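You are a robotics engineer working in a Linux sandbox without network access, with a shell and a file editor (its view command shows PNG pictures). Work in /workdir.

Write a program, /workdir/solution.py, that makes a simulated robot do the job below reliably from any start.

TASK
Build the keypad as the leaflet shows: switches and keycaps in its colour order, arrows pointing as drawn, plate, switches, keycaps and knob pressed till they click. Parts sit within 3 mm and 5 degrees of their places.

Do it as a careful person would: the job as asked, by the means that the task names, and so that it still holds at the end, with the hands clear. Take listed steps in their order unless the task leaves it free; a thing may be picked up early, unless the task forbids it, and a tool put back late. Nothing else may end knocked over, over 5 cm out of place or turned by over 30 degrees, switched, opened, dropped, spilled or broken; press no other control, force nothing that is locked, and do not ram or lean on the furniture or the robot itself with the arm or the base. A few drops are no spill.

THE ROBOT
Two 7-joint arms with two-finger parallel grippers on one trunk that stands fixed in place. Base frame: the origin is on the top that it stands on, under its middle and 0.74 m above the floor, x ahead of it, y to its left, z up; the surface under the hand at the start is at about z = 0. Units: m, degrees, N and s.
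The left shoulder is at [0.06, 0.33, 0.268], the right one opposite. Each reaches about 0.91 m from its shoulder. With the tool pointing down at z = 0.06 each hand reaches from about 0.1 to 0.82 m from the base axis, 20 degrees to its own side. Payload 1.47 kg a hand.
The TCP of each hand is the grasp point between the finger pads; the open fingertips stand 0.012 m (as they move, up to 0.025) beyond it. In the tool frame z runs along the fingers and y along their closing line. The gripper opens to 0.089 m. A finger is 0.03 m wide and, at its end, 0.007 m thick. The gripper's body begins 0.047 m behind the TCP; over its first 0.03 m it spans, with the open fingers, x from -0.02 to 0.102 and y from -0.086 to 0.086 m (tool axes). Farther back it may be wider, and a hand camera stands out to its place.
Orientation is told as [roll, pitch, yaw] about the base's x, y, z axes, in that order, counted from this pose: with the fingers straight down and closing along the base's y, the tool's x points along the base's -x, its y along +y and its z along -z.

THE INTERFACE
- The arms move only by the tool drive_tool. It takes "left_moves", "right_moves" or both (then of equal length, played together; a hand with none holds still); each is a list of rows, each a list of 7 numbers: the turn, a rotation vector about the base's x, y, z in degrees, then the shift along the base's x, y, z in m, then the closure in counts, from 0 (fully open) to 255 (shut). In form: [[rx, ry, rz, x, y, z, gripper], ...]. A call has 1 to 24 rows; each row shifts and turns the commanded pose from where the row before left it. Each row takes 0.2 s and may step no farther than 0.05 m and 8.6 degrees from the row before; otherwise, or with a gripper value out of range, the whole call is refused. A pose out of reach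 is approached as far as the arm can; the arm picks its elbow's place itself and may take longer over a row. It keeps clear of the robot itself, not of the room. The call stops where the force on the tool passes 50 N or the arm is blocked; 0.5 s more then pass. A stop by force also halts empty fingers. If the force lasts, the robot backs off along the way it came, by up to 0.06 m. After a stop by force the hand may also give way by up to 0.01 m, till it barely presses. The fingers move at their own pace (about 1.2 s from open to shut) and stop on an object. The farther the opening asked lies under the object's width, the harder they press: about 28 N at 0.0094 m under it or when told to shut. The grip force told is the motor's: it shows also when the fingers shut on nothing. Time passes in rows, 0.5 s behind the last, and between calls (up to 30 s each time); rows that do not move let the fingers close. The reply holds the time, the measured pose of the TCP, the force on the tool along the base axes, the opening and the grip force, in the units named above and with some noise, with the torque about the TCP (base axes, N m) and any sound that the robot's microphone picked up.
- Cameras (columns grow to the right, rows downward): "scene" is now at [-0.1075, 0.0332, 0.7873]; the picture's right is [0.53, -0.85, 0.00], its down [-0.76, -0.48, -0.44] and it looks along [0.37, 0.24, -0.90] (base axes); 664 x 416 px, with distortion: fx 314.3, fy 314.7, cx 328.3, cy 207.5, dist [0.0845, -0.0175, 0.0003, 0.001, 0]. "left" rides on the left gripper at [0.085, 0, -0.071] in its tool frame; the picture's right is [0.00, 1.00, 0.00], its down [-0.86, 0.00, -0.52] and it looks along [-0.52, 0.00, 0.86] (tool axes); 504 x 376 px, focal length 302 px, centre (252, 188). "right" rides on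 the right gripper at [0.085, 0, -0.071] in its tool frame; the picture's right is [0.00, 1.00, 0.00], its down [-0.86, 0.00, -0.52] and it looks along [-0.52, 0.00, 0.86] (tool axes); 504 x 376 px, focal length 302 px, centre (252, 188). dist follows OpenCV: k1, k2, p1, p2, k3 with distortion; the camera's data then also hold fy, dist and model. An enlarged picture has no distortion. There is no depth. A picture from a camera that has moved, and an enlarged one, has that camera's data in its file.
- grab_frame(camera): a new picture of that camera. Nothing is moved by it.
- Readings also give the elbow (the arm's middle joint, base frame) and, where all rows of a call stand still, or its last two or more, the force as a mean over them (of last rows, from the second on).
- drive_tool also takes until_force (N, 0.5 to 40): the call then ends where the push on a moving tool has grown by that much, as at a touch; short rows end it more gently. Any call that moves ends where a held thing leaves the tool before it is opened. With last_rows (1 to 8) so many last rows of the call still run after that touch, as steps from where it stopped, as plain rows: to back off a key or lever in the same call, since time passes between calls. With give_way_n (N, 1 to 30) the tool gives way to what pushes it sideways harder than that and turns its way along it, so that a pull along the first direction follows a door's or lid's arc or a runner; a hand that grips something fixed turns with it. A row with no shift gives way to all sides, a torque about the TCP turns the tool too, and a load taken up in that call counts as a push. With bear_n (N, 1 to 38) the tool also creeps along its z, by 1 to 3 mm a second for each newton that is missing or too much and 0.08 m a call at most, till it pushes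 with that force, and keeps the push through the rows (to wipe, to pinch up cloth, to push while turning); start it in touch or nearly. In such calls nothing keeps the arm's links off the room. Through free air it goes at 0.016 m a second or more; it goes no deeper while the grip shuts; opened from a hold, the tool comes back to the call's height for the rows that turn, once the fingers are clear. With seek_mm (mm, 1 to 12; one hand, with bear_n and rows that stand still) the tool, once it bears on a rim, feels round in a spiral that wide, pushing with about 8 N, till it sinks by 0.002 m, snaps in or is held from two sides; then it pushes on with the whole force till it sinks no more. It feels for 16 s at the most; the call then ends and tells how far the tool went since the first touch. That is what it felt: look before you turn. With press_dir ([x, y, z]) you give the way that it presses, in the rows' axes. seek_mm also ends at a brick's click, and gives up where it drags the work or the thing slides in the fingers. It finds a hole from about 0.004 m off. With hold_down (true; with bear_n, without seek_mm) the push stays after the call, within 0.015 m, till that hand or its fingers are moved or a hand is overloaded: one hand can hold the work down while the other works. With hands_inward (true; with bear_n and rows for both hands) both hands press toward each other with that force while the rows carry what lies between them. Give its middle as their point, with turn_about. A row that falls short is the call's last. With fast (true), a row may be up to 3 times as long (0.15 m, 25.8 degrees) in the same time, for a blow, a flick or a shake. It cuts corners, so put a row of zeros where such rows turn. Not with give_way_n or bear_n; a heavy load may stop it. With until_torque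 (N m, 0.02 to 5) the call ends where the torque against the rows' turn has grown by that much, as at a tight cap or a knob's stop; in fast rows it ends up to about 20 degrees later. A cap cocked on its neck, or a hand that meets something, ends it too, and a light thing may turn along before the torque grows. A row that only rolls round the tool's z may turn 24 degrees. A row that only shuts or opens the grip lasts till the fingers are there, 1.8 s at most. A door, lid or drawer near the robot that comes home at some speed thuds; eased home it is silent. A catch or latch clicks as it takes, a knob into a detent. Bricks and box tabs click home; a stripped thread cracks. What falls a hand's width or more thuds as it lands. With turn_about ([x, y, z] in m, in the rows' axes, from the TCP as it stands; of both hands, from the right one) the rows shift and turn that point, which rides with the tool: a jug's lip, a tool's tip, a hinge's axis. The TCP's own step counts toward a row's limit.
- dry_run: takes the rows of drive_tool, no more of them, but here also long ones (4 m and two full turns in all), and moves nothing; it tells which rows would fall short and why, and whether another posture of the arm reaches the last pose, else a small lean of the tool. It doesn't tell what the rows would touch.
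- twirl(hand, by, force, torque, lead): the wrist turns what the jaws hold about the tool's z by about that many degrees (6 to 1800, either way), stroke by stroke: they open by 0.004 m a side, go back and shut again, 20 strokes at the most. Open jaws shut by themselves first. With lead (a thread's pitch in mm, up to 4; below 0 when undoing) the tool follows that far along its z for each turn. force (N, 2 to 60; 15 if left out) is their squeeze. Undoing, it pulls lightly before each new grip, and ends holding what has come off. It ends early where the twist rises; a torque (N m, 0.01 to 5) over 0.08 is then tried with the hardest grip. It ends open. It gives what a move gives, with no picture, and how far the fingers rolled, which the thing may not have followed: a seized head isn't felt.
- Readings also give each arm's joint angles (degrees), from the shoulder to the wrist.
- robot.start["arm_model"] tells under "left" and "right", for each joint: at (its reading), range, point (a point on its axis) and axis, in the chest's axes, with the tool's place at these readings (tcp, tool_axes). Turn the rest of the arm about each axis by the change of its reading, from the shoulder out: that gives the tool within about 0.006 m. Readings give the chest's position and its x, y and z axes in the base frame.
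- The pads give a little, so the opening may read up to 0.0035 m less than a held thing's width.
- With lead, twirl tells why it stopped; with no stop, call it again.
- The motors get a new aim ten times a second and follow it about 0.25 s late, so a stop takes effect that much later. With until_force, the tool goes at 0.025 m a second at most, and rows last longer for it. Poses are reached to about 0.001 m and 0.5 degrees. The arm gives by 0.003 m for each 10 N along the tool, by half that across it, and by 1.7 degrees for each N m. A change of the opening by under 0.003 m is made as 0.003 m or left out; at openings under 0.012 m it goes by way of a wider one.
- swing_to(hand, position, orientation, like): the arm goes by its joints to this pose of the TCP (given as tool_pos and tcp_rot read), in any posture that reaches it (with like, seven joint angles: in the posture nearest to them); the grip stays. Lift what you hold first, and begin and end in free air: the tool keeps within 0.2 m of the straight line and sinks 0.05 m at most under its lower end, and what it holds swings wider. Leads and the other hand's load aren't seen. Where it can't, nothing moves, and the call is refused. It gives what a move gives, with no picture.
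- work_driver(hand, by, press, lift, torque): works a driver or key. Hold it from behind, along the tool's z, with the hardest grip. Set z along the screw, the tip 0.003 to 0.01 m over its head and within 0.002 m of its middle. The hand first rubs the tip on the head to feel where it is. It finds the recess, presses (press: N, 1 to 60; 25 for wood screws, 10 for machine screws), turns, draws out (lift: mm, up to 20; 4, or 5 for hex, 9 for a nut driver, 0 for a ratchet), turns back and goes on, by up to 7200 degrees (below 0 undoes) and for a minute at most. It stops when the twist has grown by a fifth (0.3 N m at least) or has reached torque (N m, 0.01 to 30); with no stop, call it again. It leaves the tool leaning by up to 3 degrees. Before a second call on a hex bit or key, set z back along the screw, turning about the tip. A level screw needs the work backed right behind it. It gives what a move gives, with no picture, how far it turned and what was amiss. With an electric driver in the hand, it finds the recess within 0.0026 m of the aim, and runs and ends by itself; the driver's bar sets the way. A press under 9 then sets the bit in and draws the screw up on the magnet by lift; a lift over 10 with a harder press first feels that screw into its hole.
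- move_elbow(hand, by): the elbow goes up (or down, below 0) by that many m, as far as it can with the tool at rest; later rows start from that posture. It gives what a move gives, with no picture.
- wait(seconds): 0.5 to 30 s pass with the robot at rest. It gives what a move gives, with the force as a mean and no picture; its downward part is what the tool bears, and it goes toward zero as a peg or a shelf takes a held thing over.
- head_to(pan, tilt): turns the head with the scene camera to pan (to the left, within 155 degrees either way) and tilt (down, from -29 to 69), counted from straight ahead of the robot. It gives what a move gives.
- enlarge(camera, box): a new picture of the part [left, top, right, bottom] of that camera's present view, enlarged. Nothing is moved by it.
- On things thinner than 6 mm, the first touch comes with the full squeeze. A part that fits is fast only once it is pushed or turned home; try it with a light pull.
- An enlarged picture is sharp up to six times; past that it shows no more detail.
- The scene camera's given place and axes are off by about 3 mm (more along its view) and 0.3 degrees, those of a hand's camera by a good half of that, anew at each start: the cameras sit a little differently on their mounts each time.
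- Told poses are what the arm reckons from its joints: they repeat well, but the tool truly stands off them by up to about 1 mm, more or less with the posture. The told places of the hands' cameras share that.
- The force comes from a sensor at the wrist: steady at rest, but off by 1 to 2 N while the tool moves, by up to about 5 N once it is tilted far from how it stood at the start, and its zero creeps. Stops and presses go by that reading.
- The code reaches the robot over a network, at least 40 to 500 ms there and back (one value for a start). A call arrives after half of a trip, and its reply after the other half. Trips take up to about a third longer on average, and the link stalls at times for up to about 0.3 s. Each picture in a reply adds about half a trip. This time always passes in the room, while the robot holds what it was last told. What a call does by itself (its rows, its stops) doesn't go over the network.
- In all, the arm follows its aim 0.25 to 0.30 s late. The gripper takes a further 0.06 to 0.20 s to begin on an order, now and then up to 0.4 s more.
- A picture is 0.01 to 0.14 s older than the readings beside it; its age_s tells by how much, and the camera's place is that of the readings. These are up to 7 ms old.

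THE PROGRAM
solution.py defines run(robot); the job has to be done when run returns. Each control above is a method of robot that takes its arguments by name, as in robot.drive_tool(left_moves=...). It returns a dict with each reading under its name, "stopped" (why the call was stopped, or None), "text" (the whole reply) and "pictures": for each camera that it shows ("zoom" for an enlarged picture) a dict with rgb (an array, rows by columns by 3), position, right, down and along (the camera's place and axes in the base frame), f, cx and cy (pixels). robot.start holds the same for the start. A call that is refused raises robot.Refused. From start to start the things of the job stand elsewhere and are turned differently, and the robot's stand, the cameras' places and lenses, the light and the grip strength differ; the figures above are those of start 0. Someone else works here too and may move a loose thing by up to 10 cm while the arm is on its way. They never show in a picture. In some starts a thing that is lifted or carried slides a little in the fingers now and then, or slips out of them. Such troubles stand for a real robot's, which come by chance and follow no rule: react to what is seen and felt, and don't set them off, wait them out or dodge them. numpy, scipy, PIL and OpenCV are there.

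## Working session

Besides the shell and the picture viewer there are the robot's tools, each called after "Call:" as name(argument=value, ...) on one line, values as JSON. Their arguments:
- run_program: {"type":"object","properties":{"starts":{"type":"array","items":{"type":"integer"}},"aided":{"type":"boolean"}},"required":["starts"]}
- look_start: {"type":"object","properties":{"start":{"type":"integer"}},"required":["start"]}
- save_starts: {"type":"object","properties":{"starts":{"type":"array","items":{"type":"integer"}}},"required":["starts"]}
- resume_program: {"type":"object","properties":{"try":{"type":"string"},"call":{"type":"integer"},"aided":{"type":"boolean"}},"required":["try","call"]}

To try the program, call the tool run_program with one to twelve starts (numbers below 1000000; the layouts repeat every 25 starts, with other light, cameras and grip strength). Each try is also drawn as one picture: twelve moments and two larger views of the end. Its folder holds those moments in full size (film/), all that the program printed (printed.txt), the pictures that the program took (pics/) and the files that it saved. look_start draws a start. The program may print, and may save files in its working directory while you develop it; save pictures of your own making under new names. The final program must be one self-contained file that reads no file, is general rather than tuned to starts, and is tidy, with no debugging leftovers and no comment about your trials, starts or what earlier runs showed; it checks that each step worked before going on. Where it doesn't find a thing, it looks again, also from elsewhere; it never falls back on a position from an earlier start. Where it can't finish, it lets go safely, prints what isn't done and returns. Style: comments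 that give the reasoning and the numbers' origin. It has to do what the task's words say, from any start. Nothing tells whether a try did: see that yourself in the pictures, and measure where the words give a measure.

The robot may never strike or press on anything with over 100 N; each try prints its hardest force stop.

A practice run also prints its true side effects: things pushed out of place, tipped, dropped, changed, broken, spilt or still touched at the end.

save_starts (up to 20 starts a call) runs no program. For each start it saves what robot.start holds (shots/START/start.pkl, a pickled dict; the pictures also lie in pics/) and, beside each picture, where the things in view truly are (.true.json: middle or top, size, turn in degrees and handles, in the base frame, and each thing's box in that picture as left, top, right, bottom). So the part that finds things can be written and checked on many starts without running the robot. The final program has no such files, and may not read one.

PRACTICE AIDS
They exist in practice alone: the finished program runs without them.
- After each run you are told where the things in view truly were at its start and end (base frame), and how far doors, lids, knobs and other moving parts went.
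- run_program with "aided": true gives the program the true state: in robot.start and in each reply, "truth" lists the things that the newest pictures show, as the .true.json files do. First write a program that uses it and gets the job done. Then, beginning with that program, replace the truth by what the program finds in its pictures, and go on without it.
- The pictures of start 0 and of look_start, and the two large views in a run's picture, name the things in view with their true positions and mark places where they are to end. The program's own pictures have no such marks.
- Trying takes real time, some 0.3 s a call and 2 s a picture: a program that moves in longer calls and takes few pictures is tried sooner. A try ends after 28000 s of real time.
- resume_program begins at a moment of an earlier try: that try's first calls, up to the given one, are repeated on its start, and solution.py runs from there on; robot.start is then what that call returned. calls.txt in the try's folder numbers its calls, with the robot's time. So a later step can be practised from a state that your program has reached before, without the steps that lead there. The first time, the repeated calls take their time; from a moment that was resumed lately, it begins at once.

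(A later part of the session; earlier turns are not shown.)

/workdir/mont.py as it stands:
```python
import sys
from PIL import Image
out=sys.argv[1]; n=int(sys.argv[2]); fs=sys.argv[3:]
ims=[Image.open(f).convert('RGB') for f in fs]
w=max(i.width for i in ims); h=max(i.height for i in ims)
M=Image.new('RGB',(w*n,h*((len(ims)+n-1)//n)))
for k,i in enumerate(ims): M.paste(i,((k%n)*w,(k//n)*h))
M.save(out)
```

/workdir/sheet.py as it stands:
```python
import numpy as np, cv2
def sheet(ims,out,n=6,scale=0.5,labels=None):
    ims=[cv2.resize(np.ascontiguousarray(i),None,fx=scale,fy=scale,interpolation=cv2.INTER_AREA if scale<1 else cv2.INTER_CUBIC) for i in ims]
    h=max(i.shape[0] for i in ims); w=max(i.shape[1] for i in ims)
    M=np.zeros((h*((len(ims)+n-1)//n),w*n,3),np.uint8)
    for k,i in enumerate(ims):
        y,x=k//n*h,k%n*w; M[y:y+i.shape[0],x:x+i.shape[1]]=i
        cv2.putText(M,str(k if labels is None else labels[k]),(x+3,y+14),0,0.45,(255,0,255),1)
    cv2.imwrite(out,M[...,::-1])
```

```bash
cd /workdir && cat dev.py ex/lib.py && cat ex/e5.py && ls runs && ls shots/0 shots/0/pics
```

```text
import glob,pickle,json
import numpy as np
exec(''.join(open(f).read() for f in sorted(glob.glob('/workdir/src/[a-y]*.py'))),globals())
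from sheet import sheet
def overlay(view,shape,T,up=1,col=(255,0,0),im=None):
    if im is None: im=cv2.resize(view.rgb,None,fx=up,fy=up,interpolation=cv2.INTER_CUBIC)
    p,_,w,_=shape.samples(apply(inverse(T),view.eye),4/view.scale(T[:3,3])/up)
    p=apply(T,p); k=np.ones(len(p),bool)
    for s,m in view.blockers: k&=~s.hides(view.eye,p,m)
    for u,v in (view.project(p[k])+.5)*up-.5:
        if 0<=u<im.shape[1]-1 and 0<=v<im.shape[0]-1: im[int(round(v)),int(round(u))]=col
    return im
def gam(im,g=0.6): return (255*(im/255.)**g).astype(np.uint8)
def desc(T): return f"p={np.round(T[:3,3]*1000,2)} yaw={yaw_of(T):.2f} tilt={tilt_of(T):.2f}"
def loadpic(path):
    from PIL import Image
    p=json.load(open(path.replace('.png','.json'))); p['rgb']=np.array(Image.open(path).convert('RGB')); return p
import numpy as np, math, pickle
from scipy.spatial.transform import Rotation as Rot
R0=np.diag([-1.,1,-1])
def rpy(r,p,y): return Rot.from_euler('xyz',[r,p,y],degrees=True).as_matrix()@R0
class B:
    def __init__(s,robot):
        s.robot=robot; s.r=robot.start; s.g={'left':0,'right':0}; s.log=[]
    def up(s,r):
        if 'left_tool_pos' in r: s.r=r
        if r.get('stopped'): print('STOP',r['stopped'])
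        return r
    def pos(s,h): return np.array(s.r[h+'_tool_pos'])
    def R(s,h): return rpy(*s.r[h+'_tcp_rot'])
    def yaw(s,h): return s.r[h+'_tcp_rot'][2]
    def go(s,h,p,yaw=None,R=None,step=0.04,g=None,dyaw=None,**kw):
        if g is not None: s.g[h]=g
        if R is None: R=s.R(h) if yaw is None else rpy(0,0,yaw)
        d=np.array(p)-s.pos(h); w=Rot.from_matrix(R@s.R(h).T).as_rotvec(degrees=True)
        if dyaw is not None: w=np.array([0,0,dyaw])
        n=max(1,math.ceil(np.linalg.norm(d)/step),math.ceil(np.linalg.norm(w)/8))
        rows=[list(map(float,list(w/n)+list(d/n)+[s.g[h]]))]*n
        while rows:
            r=s.up(s.robot.drive_tool(**{h+'_moves':rows[:24]},**kw)); rows=rows[24:]
            if r['stopped']: break
        return r
    def grip(s,h,g):
        s.g[h]=g
        return s.up(s.robot.drive_tool(**{h+'_moves':[[0,0,0,0,0,0,g]]}))
    def show(s,h,tag=''):
        r=s.r; print(tag,r['t'],r[h+'_tool_pos'],r[h+'_tcp_rot'],'F',r[h+'_wrist_force'],'M',r[h+'_moment'],'op',r[h+'_opening'],r[h+'_gripper_force'],r.get('sound',''))
    def cam(s,h):
        R=s.R(h); return dict(position=s.pos(h)+R@[0.085,0,-0.071],right=R@[0,1,0],down=R@[-.856,0,-.517],along=R@[-.517,0,.856],f=301.6,cx=252,cy=188)
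    def zoom(s,h,X,half):
        c=s.cam(h); d=np.array(X)-c['position']; z=d@c['along']; u=252+301.6*(d@c['right'])/z; v=188+301.6*(d@c['down'])/z
        w=max(42,301.6*half/z); hh=w*376/504
        u=min(max(u,w),504-w); v=min(max(v,hh),376-hh)
        r=s.robot.enlarge(camera=h,box=[int(u-w),int(v-hh),int(u+w),int(v+hh)])
        return r
def truth(r): 
    return {t['name']:t for t in r['truth']}
import re
def run(robot):
    b=B(robot); out=open('log.txt','w')
    def P(*a): print(*a,file=out,flush=True)
    def polar(h,r,az,z,u):
        base=np.array([0.06,0.33 if h=='left' else -0.33]); p=b.pos(h); d=p[:2]-base
        r0=np.hypot(*d); a0=math.degrees(math.atan2(d[1],d[0])); u0=(b.yaw(h)-a0)%360
        n=int(max(abs(az-a0)/5,abs(u-u0+az-a0)/8,abs(r-r0)/0.03,abs(z-p[2])/0.03))+1; rows=[]; last=p
        for k in range(1,n+1):
            t=k/n; rr=r0+(r-r0)*t; a=math.radians(a0+(az-a0)*t); q=np.r_[base+rr*np.array([math.cos(a),math.sin(a)]),p[2]+(z-p[2])*t]
            rows.append([0,0,(u-u0+az-a0)/n,*map(float,q-last),b.g[h]]); last=q
        while rows: b.up(robot.drive_tool(**{h+'_moves':rows[:24]})); rows=rows[24:]
        P(h,b.r[h+'_tool_pos'],b.r[h+'_tcp_rot'],b.r[h+'_joint angles'])
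    def probe(h,tip,yaw,lean):
        R=rpy(0,0,yaw)@Rot.from_euler('y',lean,degrees=True).as_matrix(); p=np.array(tip)-R[:,2]*0.025
        w=Rot.from_matrix(R@b.R(h).T).as_rotvec(degrees=True); d=p+[0,0,0.05]-b.pos(h)
        t=robot.dry_run(**{h+'_moves':[[*map(float,w),*map(float,d),b.g[h]],[0,0,0,0,0,-0.05,b.g[h]]]})['text']
        m=re.search(r'row ([\d, ]+) \(row \d: (.*?); short by ([\d.]+) m and ([\d.]+)',t)
        return 'ok' if not m else f"{m[1].replace(' ','')}:{m[2].split()[-2][:3]}{float(m[3])*1000:.0f}"
    b.grip('right',170); b.grip('left',170)
    polar('right',0.35,10,0.3,300)
    polar('left',0.3,-20,0.2,180)
    for yawoff in (0,45,90):
        polar('left',0.3,-20,0.15,180+yawoff)
        for lean in (0,-10,10,-20,20):
            P('own',yawoff,lean,[probe('left',[0.06+r*math.cos(-.35),0.33+r*math.sin(-.35),0.001],160+yawoff,lean) for r in (0.10,0.13,0.16,0.18,0.20)])
    polar('left',0.3,-20,0.3,180)
    for direction,park in ((-90,90),(-50,120),(-50,60)):
        polar('left',0.45,park,0.3,180)
        for off in (0,45,-45):
            yaw=direction+180+off
            if direction==-90 and off==0: yaw-=30
            polar('right',0.45,65,0.13,min(335,max(25,(yaw-65)%360)))
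            for lean in (0,10,-10,20,-20):
                P('other',direction,park,yaw,lean,[probe('right',[0.06+r*math.cos(math.radians(direction)),0.33+r*math.sin(math.radians(direction)),0.001],yaw,lean) for r in (0.08,0.10,0.12,0.14)])
    polar('right',0.5,60,0.1,270)
    cmd=b.pos('right').copy()
    for s in (5,5,1.2,1.5,2,2.2,2.5,3,4,6,10,2.2,2.2,3,3):
        for sg in (-1,1):
            b.up(robot.drive_tool(right_moves=[[0,0,0,0,0,sg*s/1000,170]])); cmd[2]+=sg*s/1000; P(sg*s,np.round((b.pos('right')-cmd)*1000,1))
002_start1
003_start0
004_start0
005_start1
005_start2
005_start3
005_start4
005_start5
005_start6
005_start7
005_start9
006_start0
007_start0
008_start0
009_start0
009_start7
009_start8
010_start0
011_start0
shots/0:
pics
start.pkl

shots/0/pics:
000_left.json
000_left.png
000_left.true.json
000_right.json
000_right.png
000_right.true.json
000_scene.json
000_scene.png
000_scene.true.json
```

```bash
cd /workdir && python3 mont.py v/m.png 2 shots/1/pics/000_scene.png shots/3/pics/000_scene.png shots/5/pics/000_scene.png shots/9/pics/000_scene.png && cat shots/0/pics/000_scene.true.json | head -c 3500; cat cal2.py | head -80
```

```text
{"time_s": 0.0, "things": [{"name": "keypad case", "centre": [0.371, 0.168, 0.01], "size": [0.132, 0.05, 0.021], "yaw": 180.0, "tilt": 0, "foot_top_z": [0.0, 0.021], "box": [357, 158, 395, 201]}, {"name": "keypad board", "centre": [0.193, 0.045, 0.019], "size": [0.11, 0.03, 0.02], "yaw": 38.0, "tilt": 10, "foot_top_z": [0.0, 0.038], "box": [377, 229, 395, 273]}, {"name": "switch plate", "centre": [0.315, 0.027, 0.017], "size": [0.13, 0.05, 0.005], "yaw": -92.0, "tilt": 0, "foot_top_z": [0.014, 0.019], "box": [387, 197, 440, 238]}, {"name": "red key switch", "centre": [0.225, 0.275, 0.008], "size": [0.016, 0.016, 0.015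], "yaw": 83.0, "tilt": 0, "foot_top_z": [0.0, 0.015], "box": [313, 196, 321, 204]}, {"name": "blue key switch", "centre": [0.149, 0.145, 0.008], "size": [0.016, 0.016, 0.015], "yaw": 142.0, "tilt": 0, "foot_top_z": [0.0, 0.015], "box": [339, 241, 347, 249]}, {"name": "brown key switch", "centre": [0.181, 0.222, 0.008], "size": [0.016, 0.016, 0.015], "yaw": 28.0, "tilt": 0, "foot_top_z": [0.0, 0.015], "box": [322, 218, 328, 225]}, {"name": "yellow key switch", "centre": [0.252, 0.2, 0.008], "size": [0.016, 0.016, 0.015], "yaw": -101.0, "tilt": 0, "foot_top_z": [0.0, 0.015], "box": [342, 201, 349, 209]}, {"name": "green keycap", "centre": [0.305, 0.419, 0.012], "size": [0.018, 0.018, 0.011], "yaw": -76.0, "tilt": 0, "foot_top_z": [0.006, 0.017]}, {"name": "orange keycap", "centre": [0.29, 0.528, 0.006], "size": [0.018, 0.018, 0.011], "yaw": 170.0, "tilt": 0, "foot_top_z": [0.0, 0.011], "box": [256, 141, 264, 149]}, {"name": "purple keycap", "centre": [0.049, 0.205, 0.006], "size": [0.018, 0.018, 0.011], "yaw": 142.0, "tilt": 0, "foot_top_z": [0.0, 0.011], "box": [298, 261, 307, 271]}, {"name": "teal keycap", "centre": [0.253, 0.156, 0.006], "size": [0.018, 0.018, 0.011], "yaw": -74.0, "tilt": 0, "foot_top_z": [0.0, 0.011], "box": [355, 209, 364, 217]}, {"name": "volume knob", "centre": [0.36, 0.294, 0.008], "size": [0.02, 0.02, 0.015], "yaw": -83.0, "tilt": 0, "foot_top_z": [0.0, 0.015], "box": [334, 159, 340, 167]}, {"name": "plate holder", "centre": [0.315, 0.027, 0.007], "size": [0.16, 0.22, 0.014], "yaw": -92.0, "tilt": 0, "foot_top_z": [0.0, 0.014], "box": [365, 176, 457, 269]}, {"name": "leaflet", "centre": [0.555, 0.22, 0.133], "size": [0.42, 0.193, 0.265], "yaw": -89.0, "tilt": 0, "foot_top_z": [0.0, 0.265], "box": [316, 10, 476, 182]}, {"name": "switch holder", "centre":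 [0.244, 0.406, 0.003], "size": [0.135, 0.22, 0.006], "yaw": -82.0, "tilt": 0, "foot_top_z": [0.0, 0.006], "box": [275, 139, 320, 214]}, {"name": "scrap tray", "centre": [0.31, -0.14, 0.013], "size": [0.12, 0.11, 0.026], "yaw": -90.0, "tilt": 0, "foot_top_z": [0.0, 0.026], "box": [442, 222, 507, 282]}]}from cal1 import *
import cal1
np.set_printoptions(suppress=True)
src=open('cal1.py').read().split("if __name__")[0].replace("np.diag([1,1,1,1e-2,1e-2,1e-1])","np.diag([1,1,1,3e5,3e5,1e-1])").replace("Ts[i],q=fit(v,sh,Ts[i],reaches=(reach,),firm=firm)","Ts[i],q=fit(v,sh,Ts[i],reaches=(reach,),firm=firm,prior=flat(*Ts[i][:3,3],yaw_of(Ts[i])) if firm else None)")
exec(src)
FL=(1,1,1,.1,.1,90)
if __name__=='__main__':
    def sw(P):
        s=Shape()
        s.body(rect(P['lw0'],P['lw0'],0),rect(P['lw'],P['lw'],P['z1']),top=0)
        s.body(rect(P['fw'],P['fw'],P['z1']),rect(P['fw'],P['fw'],P['z2']),top=0.3)
        s.body(rect(P['uw'],P['uw'],P['z2']),rect(P['uw2'],P['uw2'],P['z3']),foot=0.3)
        s.body(rect(P['sw'],P['sw'],P['z3']),rect(P['sw'],P['sw'],P['z4']),top=.3)
        s.body(rect(P['sw'],P['sw'],P['z4']),rect(P['tw'],P['tw'],P['z5']),foot=0)
        return s
    P=dict(lw0=13.6,lw=13.6,z1=4.9,fw=15.6,z2=5.7,uw=14.8,uw2=14.2,z3=11,sw=4.1,z4=13.5,tw=2.7,z5=14.7)
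    ids=[2,3,10,11,17,18]; V=[View(D[i]['pic']) for i in ids]+[View(loadpic('runs/006_start0/pics/011_zoom.png'))]
    Ts=[grid_init(v,sw(P),T_of(D[2]['truth']))[0] for v in V]
    P,sh=bundle(sw,P,[k for k in P if k not in('fw',)],V,Ts,firm=FL)
    ims=[gam(overlay(v,sh,T,2))[100:652,250:800] for v,T in zip(V,Ts)]
    def cap(P):
        s=Shape()
        s.body(rect(P['bw'],P['bw'],0),rect(18,18,P['z1']),top=.5)
        s.body(rect(18,18,P['z1']),rect(P['tw'],P['tw'],P['z2']),foot=0)
        s.loop(np.array([[0,P['tip'],P['z3']],[-P['hw'],-P['base'],P['z3']],[P['hw'],-P['base'],P['z3']]])*MM,1,1)
        return s
    P=dict(bw=18,z1=3,tw=14.4,z2=11,z3=11.3,tip=3.7,base=3.7,hw=4.3)
    ids=[4,5,12,13,19,20,27,28]; V=[View(D[i]['pic']) for i in ids]
    Ts=[grid_init(v,cap(P),T_of(D[4]['truth']))[0] for v in V]
    P,sh=bundle(cap,P,list(P),V,Ts,firm=FL)
    ims2=[gam(overlay(v,sh,T,2))[100:652,280:830] for v,T in zip(V,Ts)]
    def knob(P):
        s=Shape()
        s.body(ring(P['d0'],0),ring(P['d0'],P['z1']),top=0)
        s.body(ring(20,P['z1']),ring(20,P['z2']),foot=0,top=.5)
        s.body(ring(20,P['z2']),ring(P['d2'],P['z3']),foot=0,top=.5)
        return s
    P=dict(d0=19.8,z1=8,z2=14.5,d2=19,z3=15)
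    V=[View(D[i]['pic']) for i in [7,32]]+[View(loadpic('runs/006_start0/pics/016_zoom.png'))]
    Ts=[grid_init(v,knob(P),T_of(D[7]['truth']))[0] for v in V]
    P,sh=bundle(knob,P,['d0','z2','d2','z3'],V,Ts,firm=(1,1,1,.1,.1,1))
    ims3=[gam(overlay(v,sh,T,1.5))[:552,100:650] for v,T in zip(V,Ts)]
    sheet([ims[3],ims2[3],ims3[0]],'v/a.png',3,1)
```

View /workdir/v/m.png

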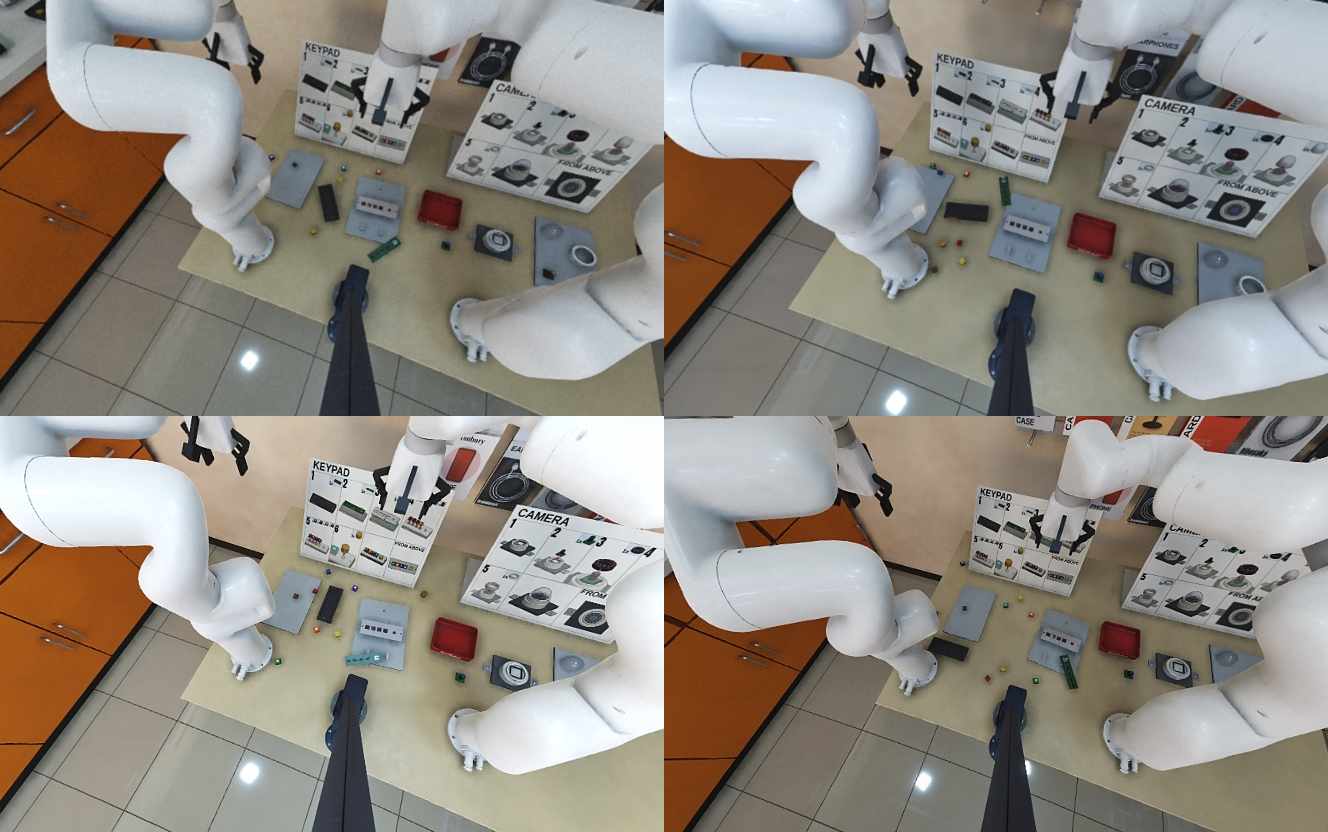

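```bash
cd /workdir && ls runs/003_start0/pics runs/004_start0/pics runs/006_start0/pics | tr '\n' ' ' ; ls v; cat cal3.py cal4.py | head -120
```

```text
runs/003_start0/pics: 000_left.json 000_left.png 000_right.json 000_right.png 000_scene.json 000_scene.png 003_scene.json 003_scene.png 004_zoom.json 004_zoom.png  runs/004_start0/pics: 000_left.json 000_left.png 000_right.json 000_right.png 000_scene.json 000_scene.png 003_zoom.json 003_zoom.png 004_zoom.json 004_zoom.png 005_zoom.json 005_zoom.png 006_zoom.json 006_zoom.png 007_zoom.json 007_zoom.png 008_zoom.json 008_zoom.png 009_zoom.json 009_zoom.png 010_zoom.json 010_zoom.png  runs/006_start0/pics: 000_left.json 000_left.png 000_right.json 000_right.png 000_scene.json 000_scene.png 004_zoom.json 004_zoom.png 007_zoom.json 007_zoom.png 009_zoom.json 009_zoom.png 011_zoom.json 011_zoom.png 014_zoom.json 014_zoom.png 016_zoom.json 016_zoom.png 020_zoom.json 020_zoom.png 022_zoom.json 022_zoom.png 024_zoom.json 024_zoom.png 027_zoom.json 027_zoom.png 029_right.json 029_right.png 035_right.json 035_right.png 039_right.json 039_right.png a.png
b.png
m.png
from cal2 import *
def topview(v,T,z,W=150,H=70,s=6):
    x,y=np.meshgrid((np.arange(W*s)+.5)/s-W/2,H/2-(np.arange(H*s)+.5)/s)
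    P=apply(T,np.stack([x,y,np.full_like(x,z)],-1)*MM); uv=v.project(P).astype(np.float32)
    im=gam(cv2.remap(v.rgb,uv,None,cv2.INTER_CUBIC))
    for k in range(-70,71,10):
        cv2.line(im,(int((k+W/2)*s),0),(int((k+W/2)*s),12),(255,0,0)); cv2.putText(im,str(k),(int((k+W/2)*s)-8,24),0,.35,(255,0,0))
        cv2.line(im,(0,int((H/2-k)*s)),(12,int((H/2-k)*s)),(255,0,0))
    return im
if __name__=='__main__':
    def plate(P):
        s=Shape(); s.body(rect(130,P['w'],0),rect(130,P['w'],P['t']),foot=.5)
        for k in range(4): s.loop(rect(P['h'],P['h'],P['t'],P['k0']+k*P['pitch'],P['ky']),1,-1)
        s.loop(ring(P['d'],P['t'],P['ex'],P['ey']),1,-1)
        for x in (-1,1): s.loop(ring(P['pd'],P['t'],x*P['px'],P['py']),1,-1)
        return s
    P=dict(w=50,t=5,h=14,k0=-46,pitch=19,ky=0,d=10,ex=39,ey=0,pd=4,px=60,py=0)
    V=[View(D[i]['pic']) for i in [6,14,21,29]]
    Ts=[grid_init(v,plate(P),T_of(D[6]['truth']))[0] for v in V]
    P,sh=bundle(plate,P,list(P),V,Ts,firm=FL)
    ims=[gam(overlay(V[0],sh,Ts[0],1.8))[150:570]]
    def case(P):
        s=Shape(); s.body(rect(P['l0'],P['w0'],0),rect(P['l0'],P['w0'],P['z1']),top=.5)
        s.body(rect(P['l1'],P['w1'],P['z1']),rect(P['l1'],P['w1'],P['z2']),foot=0)
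        s.loop(rect(P['rl'],P['rw'],P['z2']))
        for x in(-1,1):
            s.body(ring(P['pd'],P['z2'],x*P['px']),ring(P['pd'],P['z3'],x*P['px']),top=0)
            s.body(ring(P['pd'],P['z3'],x*P['px']),ring(P['pd2'],P['z4'],x*P['px']),foot=0)
        return s
    P=dict(l0=132,w0=50,z1=10,l1=130,w1=50,z2=15,rl=113,rw=33,pd=4,px=60,z3=19,pd2=2,z4=21)
    V=[View(D[i]['pic']) for i in [0,8,1,9,24]]+[View(loadpic('runs/006_start0/pics/007_zoom.png'))]
    Ts=[grid_init(v,case(P),T_of(D[0]['truth']))[0] for v in V]
    P,sh=bundle(case,P,[k for k in P if k not in('w0',)],V,Ts,firm=FL)
    ims+=[gam(overlay(V[i],sh,Ts[i],1.8),.45)[a:a+420] for i,a in ((1,50),(2,50),(3,100))]
    bd=Shape().body(rect(110,30,0),rect(110,30,1.6))
    v=View(D[15]['pic']); t=D[15]['truth']; best=None
    for ry in (-8,-10,-12):
      for rx in(-5,0,5):
        r=grid_init(v,bd,flat(.193,.045,.010,38)@pose(rotation=turn((rx,ry,0))),rng=3)
        r=fit(v,bd,r[0])
        if best is None or r[1]>best[1]: best=r
    print(desc(best[0]),best[1]); pickle.dump(best[0],open('bd.pkl','wb'))
    ims+=[topview(v,best[0],1.6),topview(V[1],Ts[1],P['z2'])]
    sheet(ims,'v/b.png',2,.85)
from cal3 import *
def sw(P):
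    s=Shape()
    s.body(rect(P['lw0'],P['lw0'],0),rect(P['lw'],P['lw'],P['z1']),top=0)
    s.body(rect(P['fw'],P['fw'],P['z1']),rect(P['fw'],P['fw'],P['z2']),top=0.0)
    s.body(rect(P['uw'],P['uw'],P['z2']),rect(P['uw2'],P['uw2'],P['z3']),foot=0.0)
    s.body(rect(P['sw'],P['sw'],P['z3']),rect(P['sw'],P['sw'],P['z4']),top=.3)
    s.body(rect(P['sw'],P['sw'],P['z4']),rect(P['tw'],P['tw'],P['z5']),foot=0)
    return s
P=dict(lw0=13.8,lw=13.8,z1=4.3,fw=15.6,z2=5.3,uw=14.6,uw2=13.9,z3=10.6,sw=4.06,z4=13.2,tw=2.6,z5=14.3)
ids=[2,3,10,11,17,18]; V=[View(D[i]['pic']) for i in ids]+[View(loadpic('runs/006_start0/pics/011_zoom.png'))]
Ts=[grid_init(v,sw(P),T_of(D[2]['truth']))[0] for v in V]
P,sh=bundle(sw,P,[k for k in P if k not in('uw2','z2')],V,Ts,firm=FL,iters=(5,4,3,3,3,3))
ims=[gam(overlay(V[i],sh,Ts[i],3))[a:a+450,b:b+750] for i,a,b in ((3,60,350),(6,100,380))]
def bd(P):
    s=Shape().body(rect(110,30,0),rect(110,P['w'],P['t']),foot=.5,upright=0)
    for k in range(4): s.body(rect(P['sl'],P['sw'],P['t'],P['k0']+19*k),rect(P['sl'],P['sw'],P['sz'],P['k0']+19*k),upright=0)
    s.body(rect(P['e'],P['e'],P['t'],P['ex']),rect(P['e'],P['e'],P['ez'],P['ex']),upright=0,foot=0)
    s.body(ring(P['d1'],P['ez'],P['ex']),ring(P['d1'],P['z1'],P['ex']))
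    s.body(ring(P['d2'],P['z1'],P['ex']),ring(P['d2'],P['z2'],P['ex']))
    s.body(ring(P['d2'],P['z2'],P['ex']),ring(P['d3'],P['z3'],P['ex']),foot=0)
    return s
P=dict(w=30,t=1.6,sl=11,sw=6,sz=3.4,k0=-45,e=12,ez=2.8,ex=40,d1=9,z1=9.5,d2=6,z2=18.5,d3=3,z3=20)
T0=pickle.load(open('bd.pkl','rb'))
V=[View(D[i]['pic']) for i in [15,22,30,16,23,31]]
Ts=[]
for v in V:
    best=None
    for dx in np.arange(-4,4.1,1):
      for dy in np.arange(-4,4.1,1):
        r=fit(v,bd(P),pose((dx*MM,dy*MM,0))@T0,firm=(.003,.003,.001,.3,.3,.3),reaches=(8,5,3))
        if best is None or r[1]>best[1]: best=r
    Ts.append(best[0])
P,sh=bundle(bd,P,list(P),V,Ts)
ims+=[gam(overlay(V[i],sh,Ts[i],1.5))[:450] for i in (0,3)]
sheet(ims,'v/a.png',2,1)
sheet([gam(cv2.resize(D[i]['pic']['rgb'],None,fx=3,fy=3,interpolation=cv2.INTER_CUBIC),.5)[a:a+400,b:b+500] for i,a,b in ((33,200,600),(38,250,300),(39,250,500))],'v/b.png',3,1)
```

```bash
cd /workdir && python3 mont.py v/m.png 3 runs/004_start0/pics/00[3-9]_zoom.png runs/004_start0/pics/010_zoom.png && python3 mont.py v/a.png 3 runs/006_start0/pics/004_zoom.png runs/006_start0/pics/007_zoom.png runs/006_start0/pics/009_zoom.png runs/006_start0/pics/011_zoom.png runs/006_start0/pics/014_zoom.png runs/006_start0/pics/016_zoom.png runs/006_start0/pics/020_zoom.png runs/006_start0/pics/027_zoom.png runs/006_start0/pics/035_right.png
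```

```text
(no output)
```

View /workdir/v/m.png

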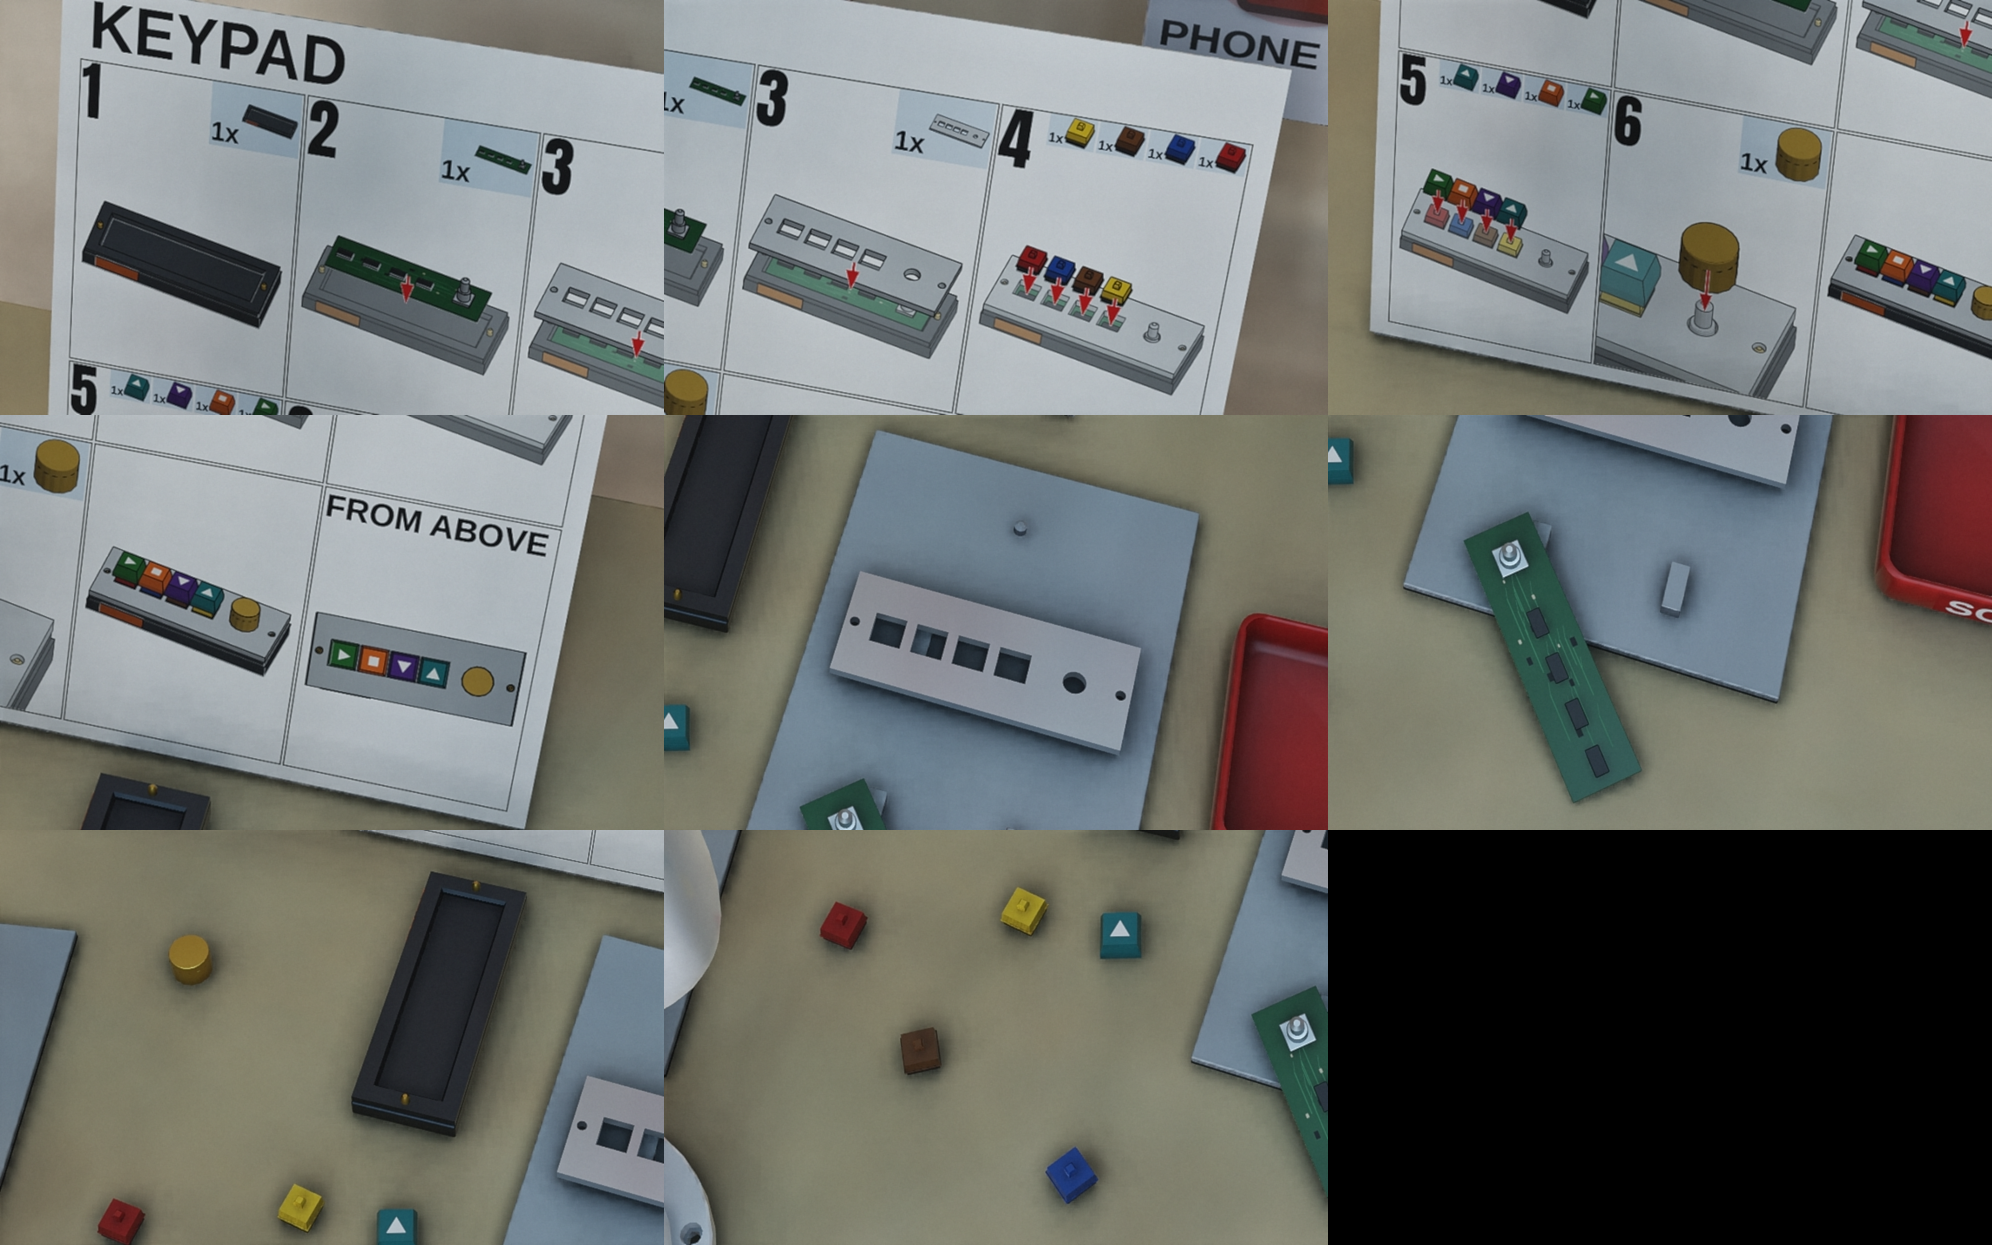

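View /workdir/v/a.png

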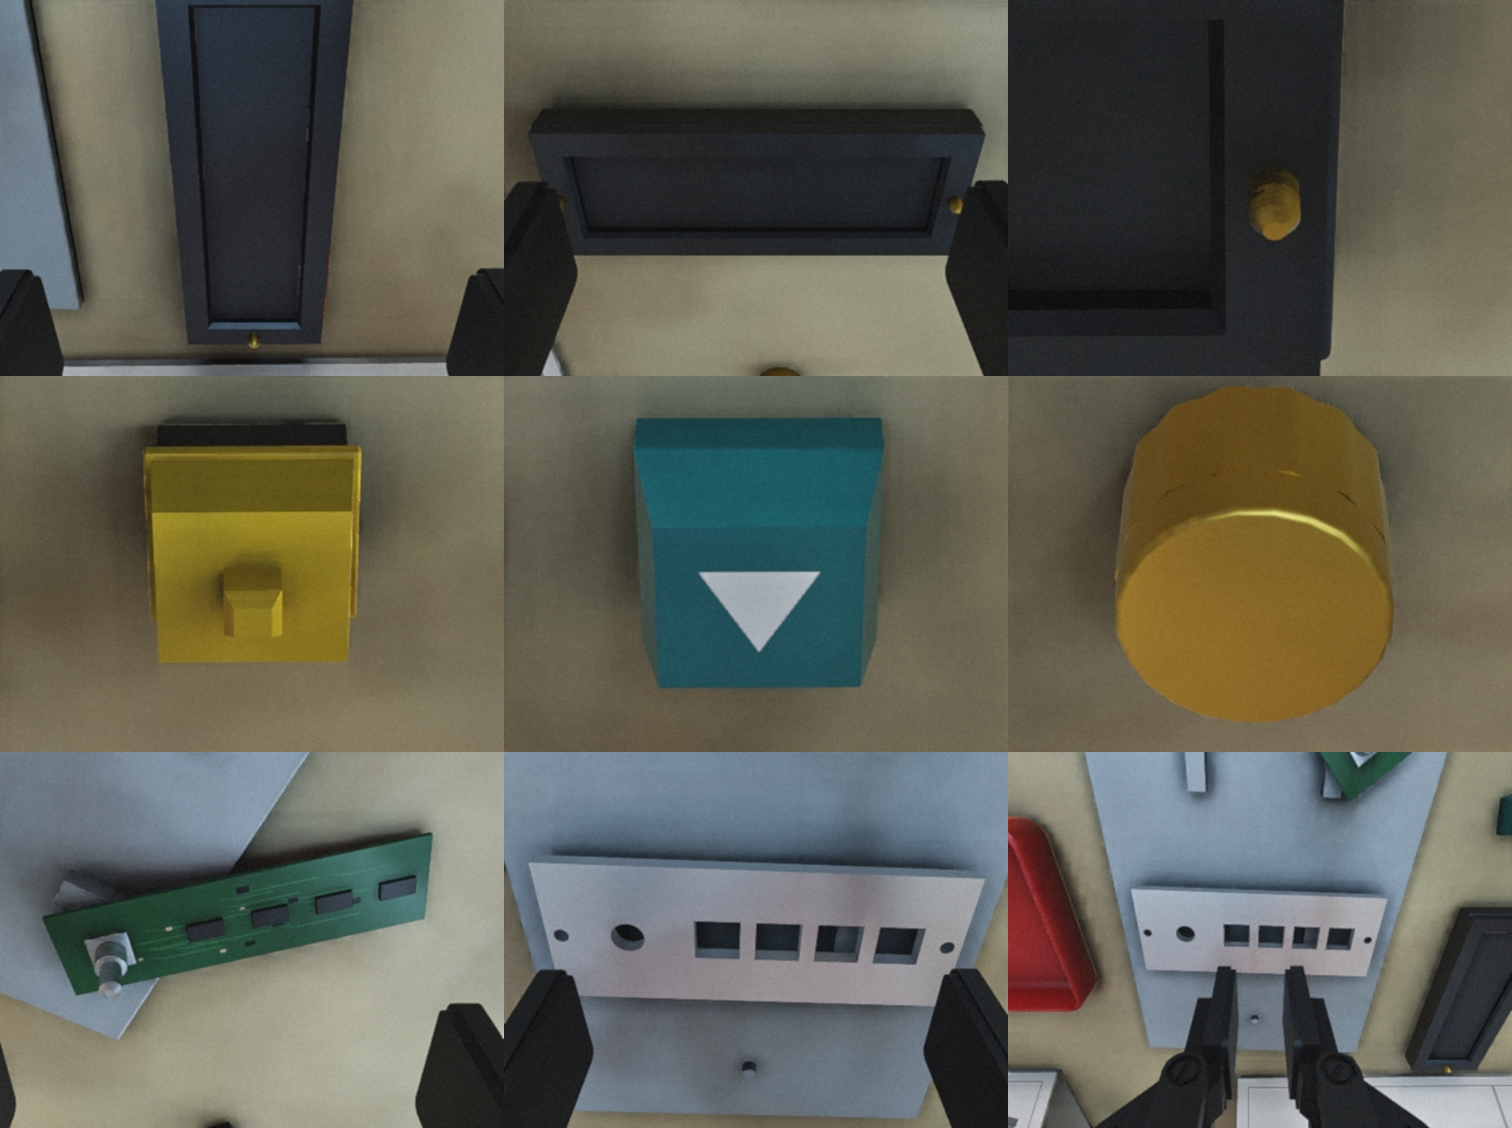

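```bash
cd /workdir && python3 - <<'E'
import json,pickle,glob,numpy as np
for s in range(12):
    T={}
    for f in glob.glob(f'shots/{s}/pics/*.true.json'):
        for t in json.load(open(f))['things']: T[t['name']]=t
    o=[]
    for n,t in T.items():
        if any(k in n for k in('keypad','switch plate','key','knob')) or n=='leaflet':
            o.append(f"{n.replace('keypad ','').replace('switch plate','plate').split()[0][:3]}({t['centre'][0]*1000:.0f},{t['centre'][1]*1000:.0f},{t['yaw']:.0f}{',t%d'%t['tilt'] if t['tilt'] else ''})")
    print(s,' '.join(sorted(o)))
st=pickle.load(open('shots/1/start.pkl','rb'))
print([k for k in st]); print(st['arm_model']['left'])
E
```

```text
0 blu(149,145,142) boa(193,45,38,t10) bro(181,222,28) cas(371,168,180) gre(305,419,-76) lea(555,220,-89) ora(290,528,170) pla(315,27,-92) pur(49,205,142) red(225,275,83) tea(253,156,-74) vol(360,294,-83) yel(252,200,-101)
1 blu(369,322,151) boa(174,-58,-38,t5) cas(269,158,30) lea(599,170,-90) ora(443,32,-84) pla(300,1,-86) pur(374,415,151) tea(417,152,-161) vol(157,169,171) yel(366,147,79)
2 blu(325,253,-65) boa(112,-52,-121,t7) bro(345,421,9) cas(203,164,5) gre(332,330,116) lea(499,188,-90) ora(58,130,57) pla(217,27,-96) pur(306,149,79) red(372,222,153) tea(277,472,95) vol(107,203,-78)
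3 blu(375,363,176) boa(380,143,23,t6) bro(73,248,38) cas(268,229,-77) gre(394,400,15,t21) lea(551,230,-91) ora(401,282,88) pla(270,40,-90) red(168,212,-166) vol(151,258,-22) yel(119,184,141)
4 blu(406,254,127) boa(151,-26,-162,t5) bro(198,266,-129) cas(311,211,51) lea(549,-350,-90) ora(408,488,25) pla(286,36,-96) red(103,238,94) tea(366,328,-63) vol(199,186,11)
5 blu(419,210,121) boa(150,-1,-64,t21) bro(284,278,-179) cas(298,159,1) gre(59,243,120) lea(550,124,-90) ora(197,170,134) pla(261,-26,-83) pur(387,102,172) red(325,224,169) vol(442,-125,-58) yel(204,101,-56)
6 boa(193,291,-91) bro(307,461,121) cas(307,144,26) gre(238,285,13) lea(500,187,-88) pla(220,-10,-90) pur(202,186,0) red(315,238,158) tea(117,233,-111) vol(93,102,-86) yel(72,159,-42)
7 blu(396,259,69) boa(218,-41,92,t5) bro(288,433,-118) cas(290,224,-85) gre(129,252,-30) lea(540,226,-90) pla(308,42,-97) pur(105,90,162) red(353,231,94) tea(402,194,91) vol(146,116,115) yel(211,267,-152)
8 boa(238,153,-67) cas(359,181,-159) gre(122,256,-96) lea(567,134,-90) ora(412,304,21,t22) pla(328,18,-87) pur(200,241,-95) red(185,-20,98) tea(404,375,-106) vol(172,60,-92)
9 blu(268,360,-170) boa(196,-148,28,t10) bro(320,264,-65) cas(150,261,89) gre(136,-52,-161) lea(596,106,-91) ora(373,19,86) pla(299,-101,-97) pur(526,352,-40) red(95,99,-120) tea(382,120,-166) vol(140,61,72) yel(431,77,64)
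10 blu(145,56,-15) boa(137,205,17) bro(426,337,-155) cas(403,169,179) gre(464,273,-2) lea(593,115,-92) ora(431,105,71) pla(302,-31,-90) pur(195,264,162) red(274,130,57) tea(150,295,-134) vol(297,225,51) yel(292,181,-38)
11 blu(373,247,162) boa(195,35,-89,t13) bro(228,214,153) cas(323,154,-170) gre(200,349,115,t16) lea(585,99,-89) ora(441,163,76) pla(321,-23,-89) pur(161,261,-63) red(470,409,-147) tea(330,305,28) vol(328,233,93) yel(139,137,24)
['stopped', 'text', 't', 'left_tool_pos', 'left_tcp_rot', 'left_wrist_force', 'left_moment', 'left_opening', 'left_gripper_force', 'left_joint angles', 'left_elbow', 'right_tool_pos', 'right_tcp_rot', 'right_wrist_force', 'right_moment', 'right_opening', 'right_gripper_force', 'right_joint angles', 'right_elbow', 'chest position', 'chest axes', 'head pan, tilt', 'pictures', 'arm_model']
{'at': [-71.23, -16.48, 44.67, 121.78, 12.21, 70.51, 148.07], 'range': [[-175.0, 175.0], [-116.0, 118.0], [-175.0, 175.0], [-3.0, 181.0], [-175.0, 175.0], [-95.0, 178.0], [-175.0, 175.0]], 'point': [[0.06, 0.33, 0.0], [0.06, 0.33, 0.0], [0.0333, 0.2513, 0.281], [0.0797, 0.2733, 0.2916], [0.384, 0.4433, 0.2487], [0.384, 0.4433, 0.2487], [0.4485, 0.4835, 0.1518]], 'axis': [[0.0, 0.0, -1.0], [-0.9468, 0.3217, 0.0], [0.0913, 0.2687, -0.9589], [-0.4565, 0.8671, 0.1995], [-0.8004, -0.4981, 0.3336], [-0.5283, 0.849, 0.0], [-0.0001, -0.0001, 1.0]], 'slides': [False, False, False, False, False, False, False], 'tcp': [0.4485, 0.4835, 0.002], 'tool_axes': [[-1.0, 0.0006, -0.0001], [0.0006, 1.0, 0.0001], [0.0001, 0.0001, -1.0]]}
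```

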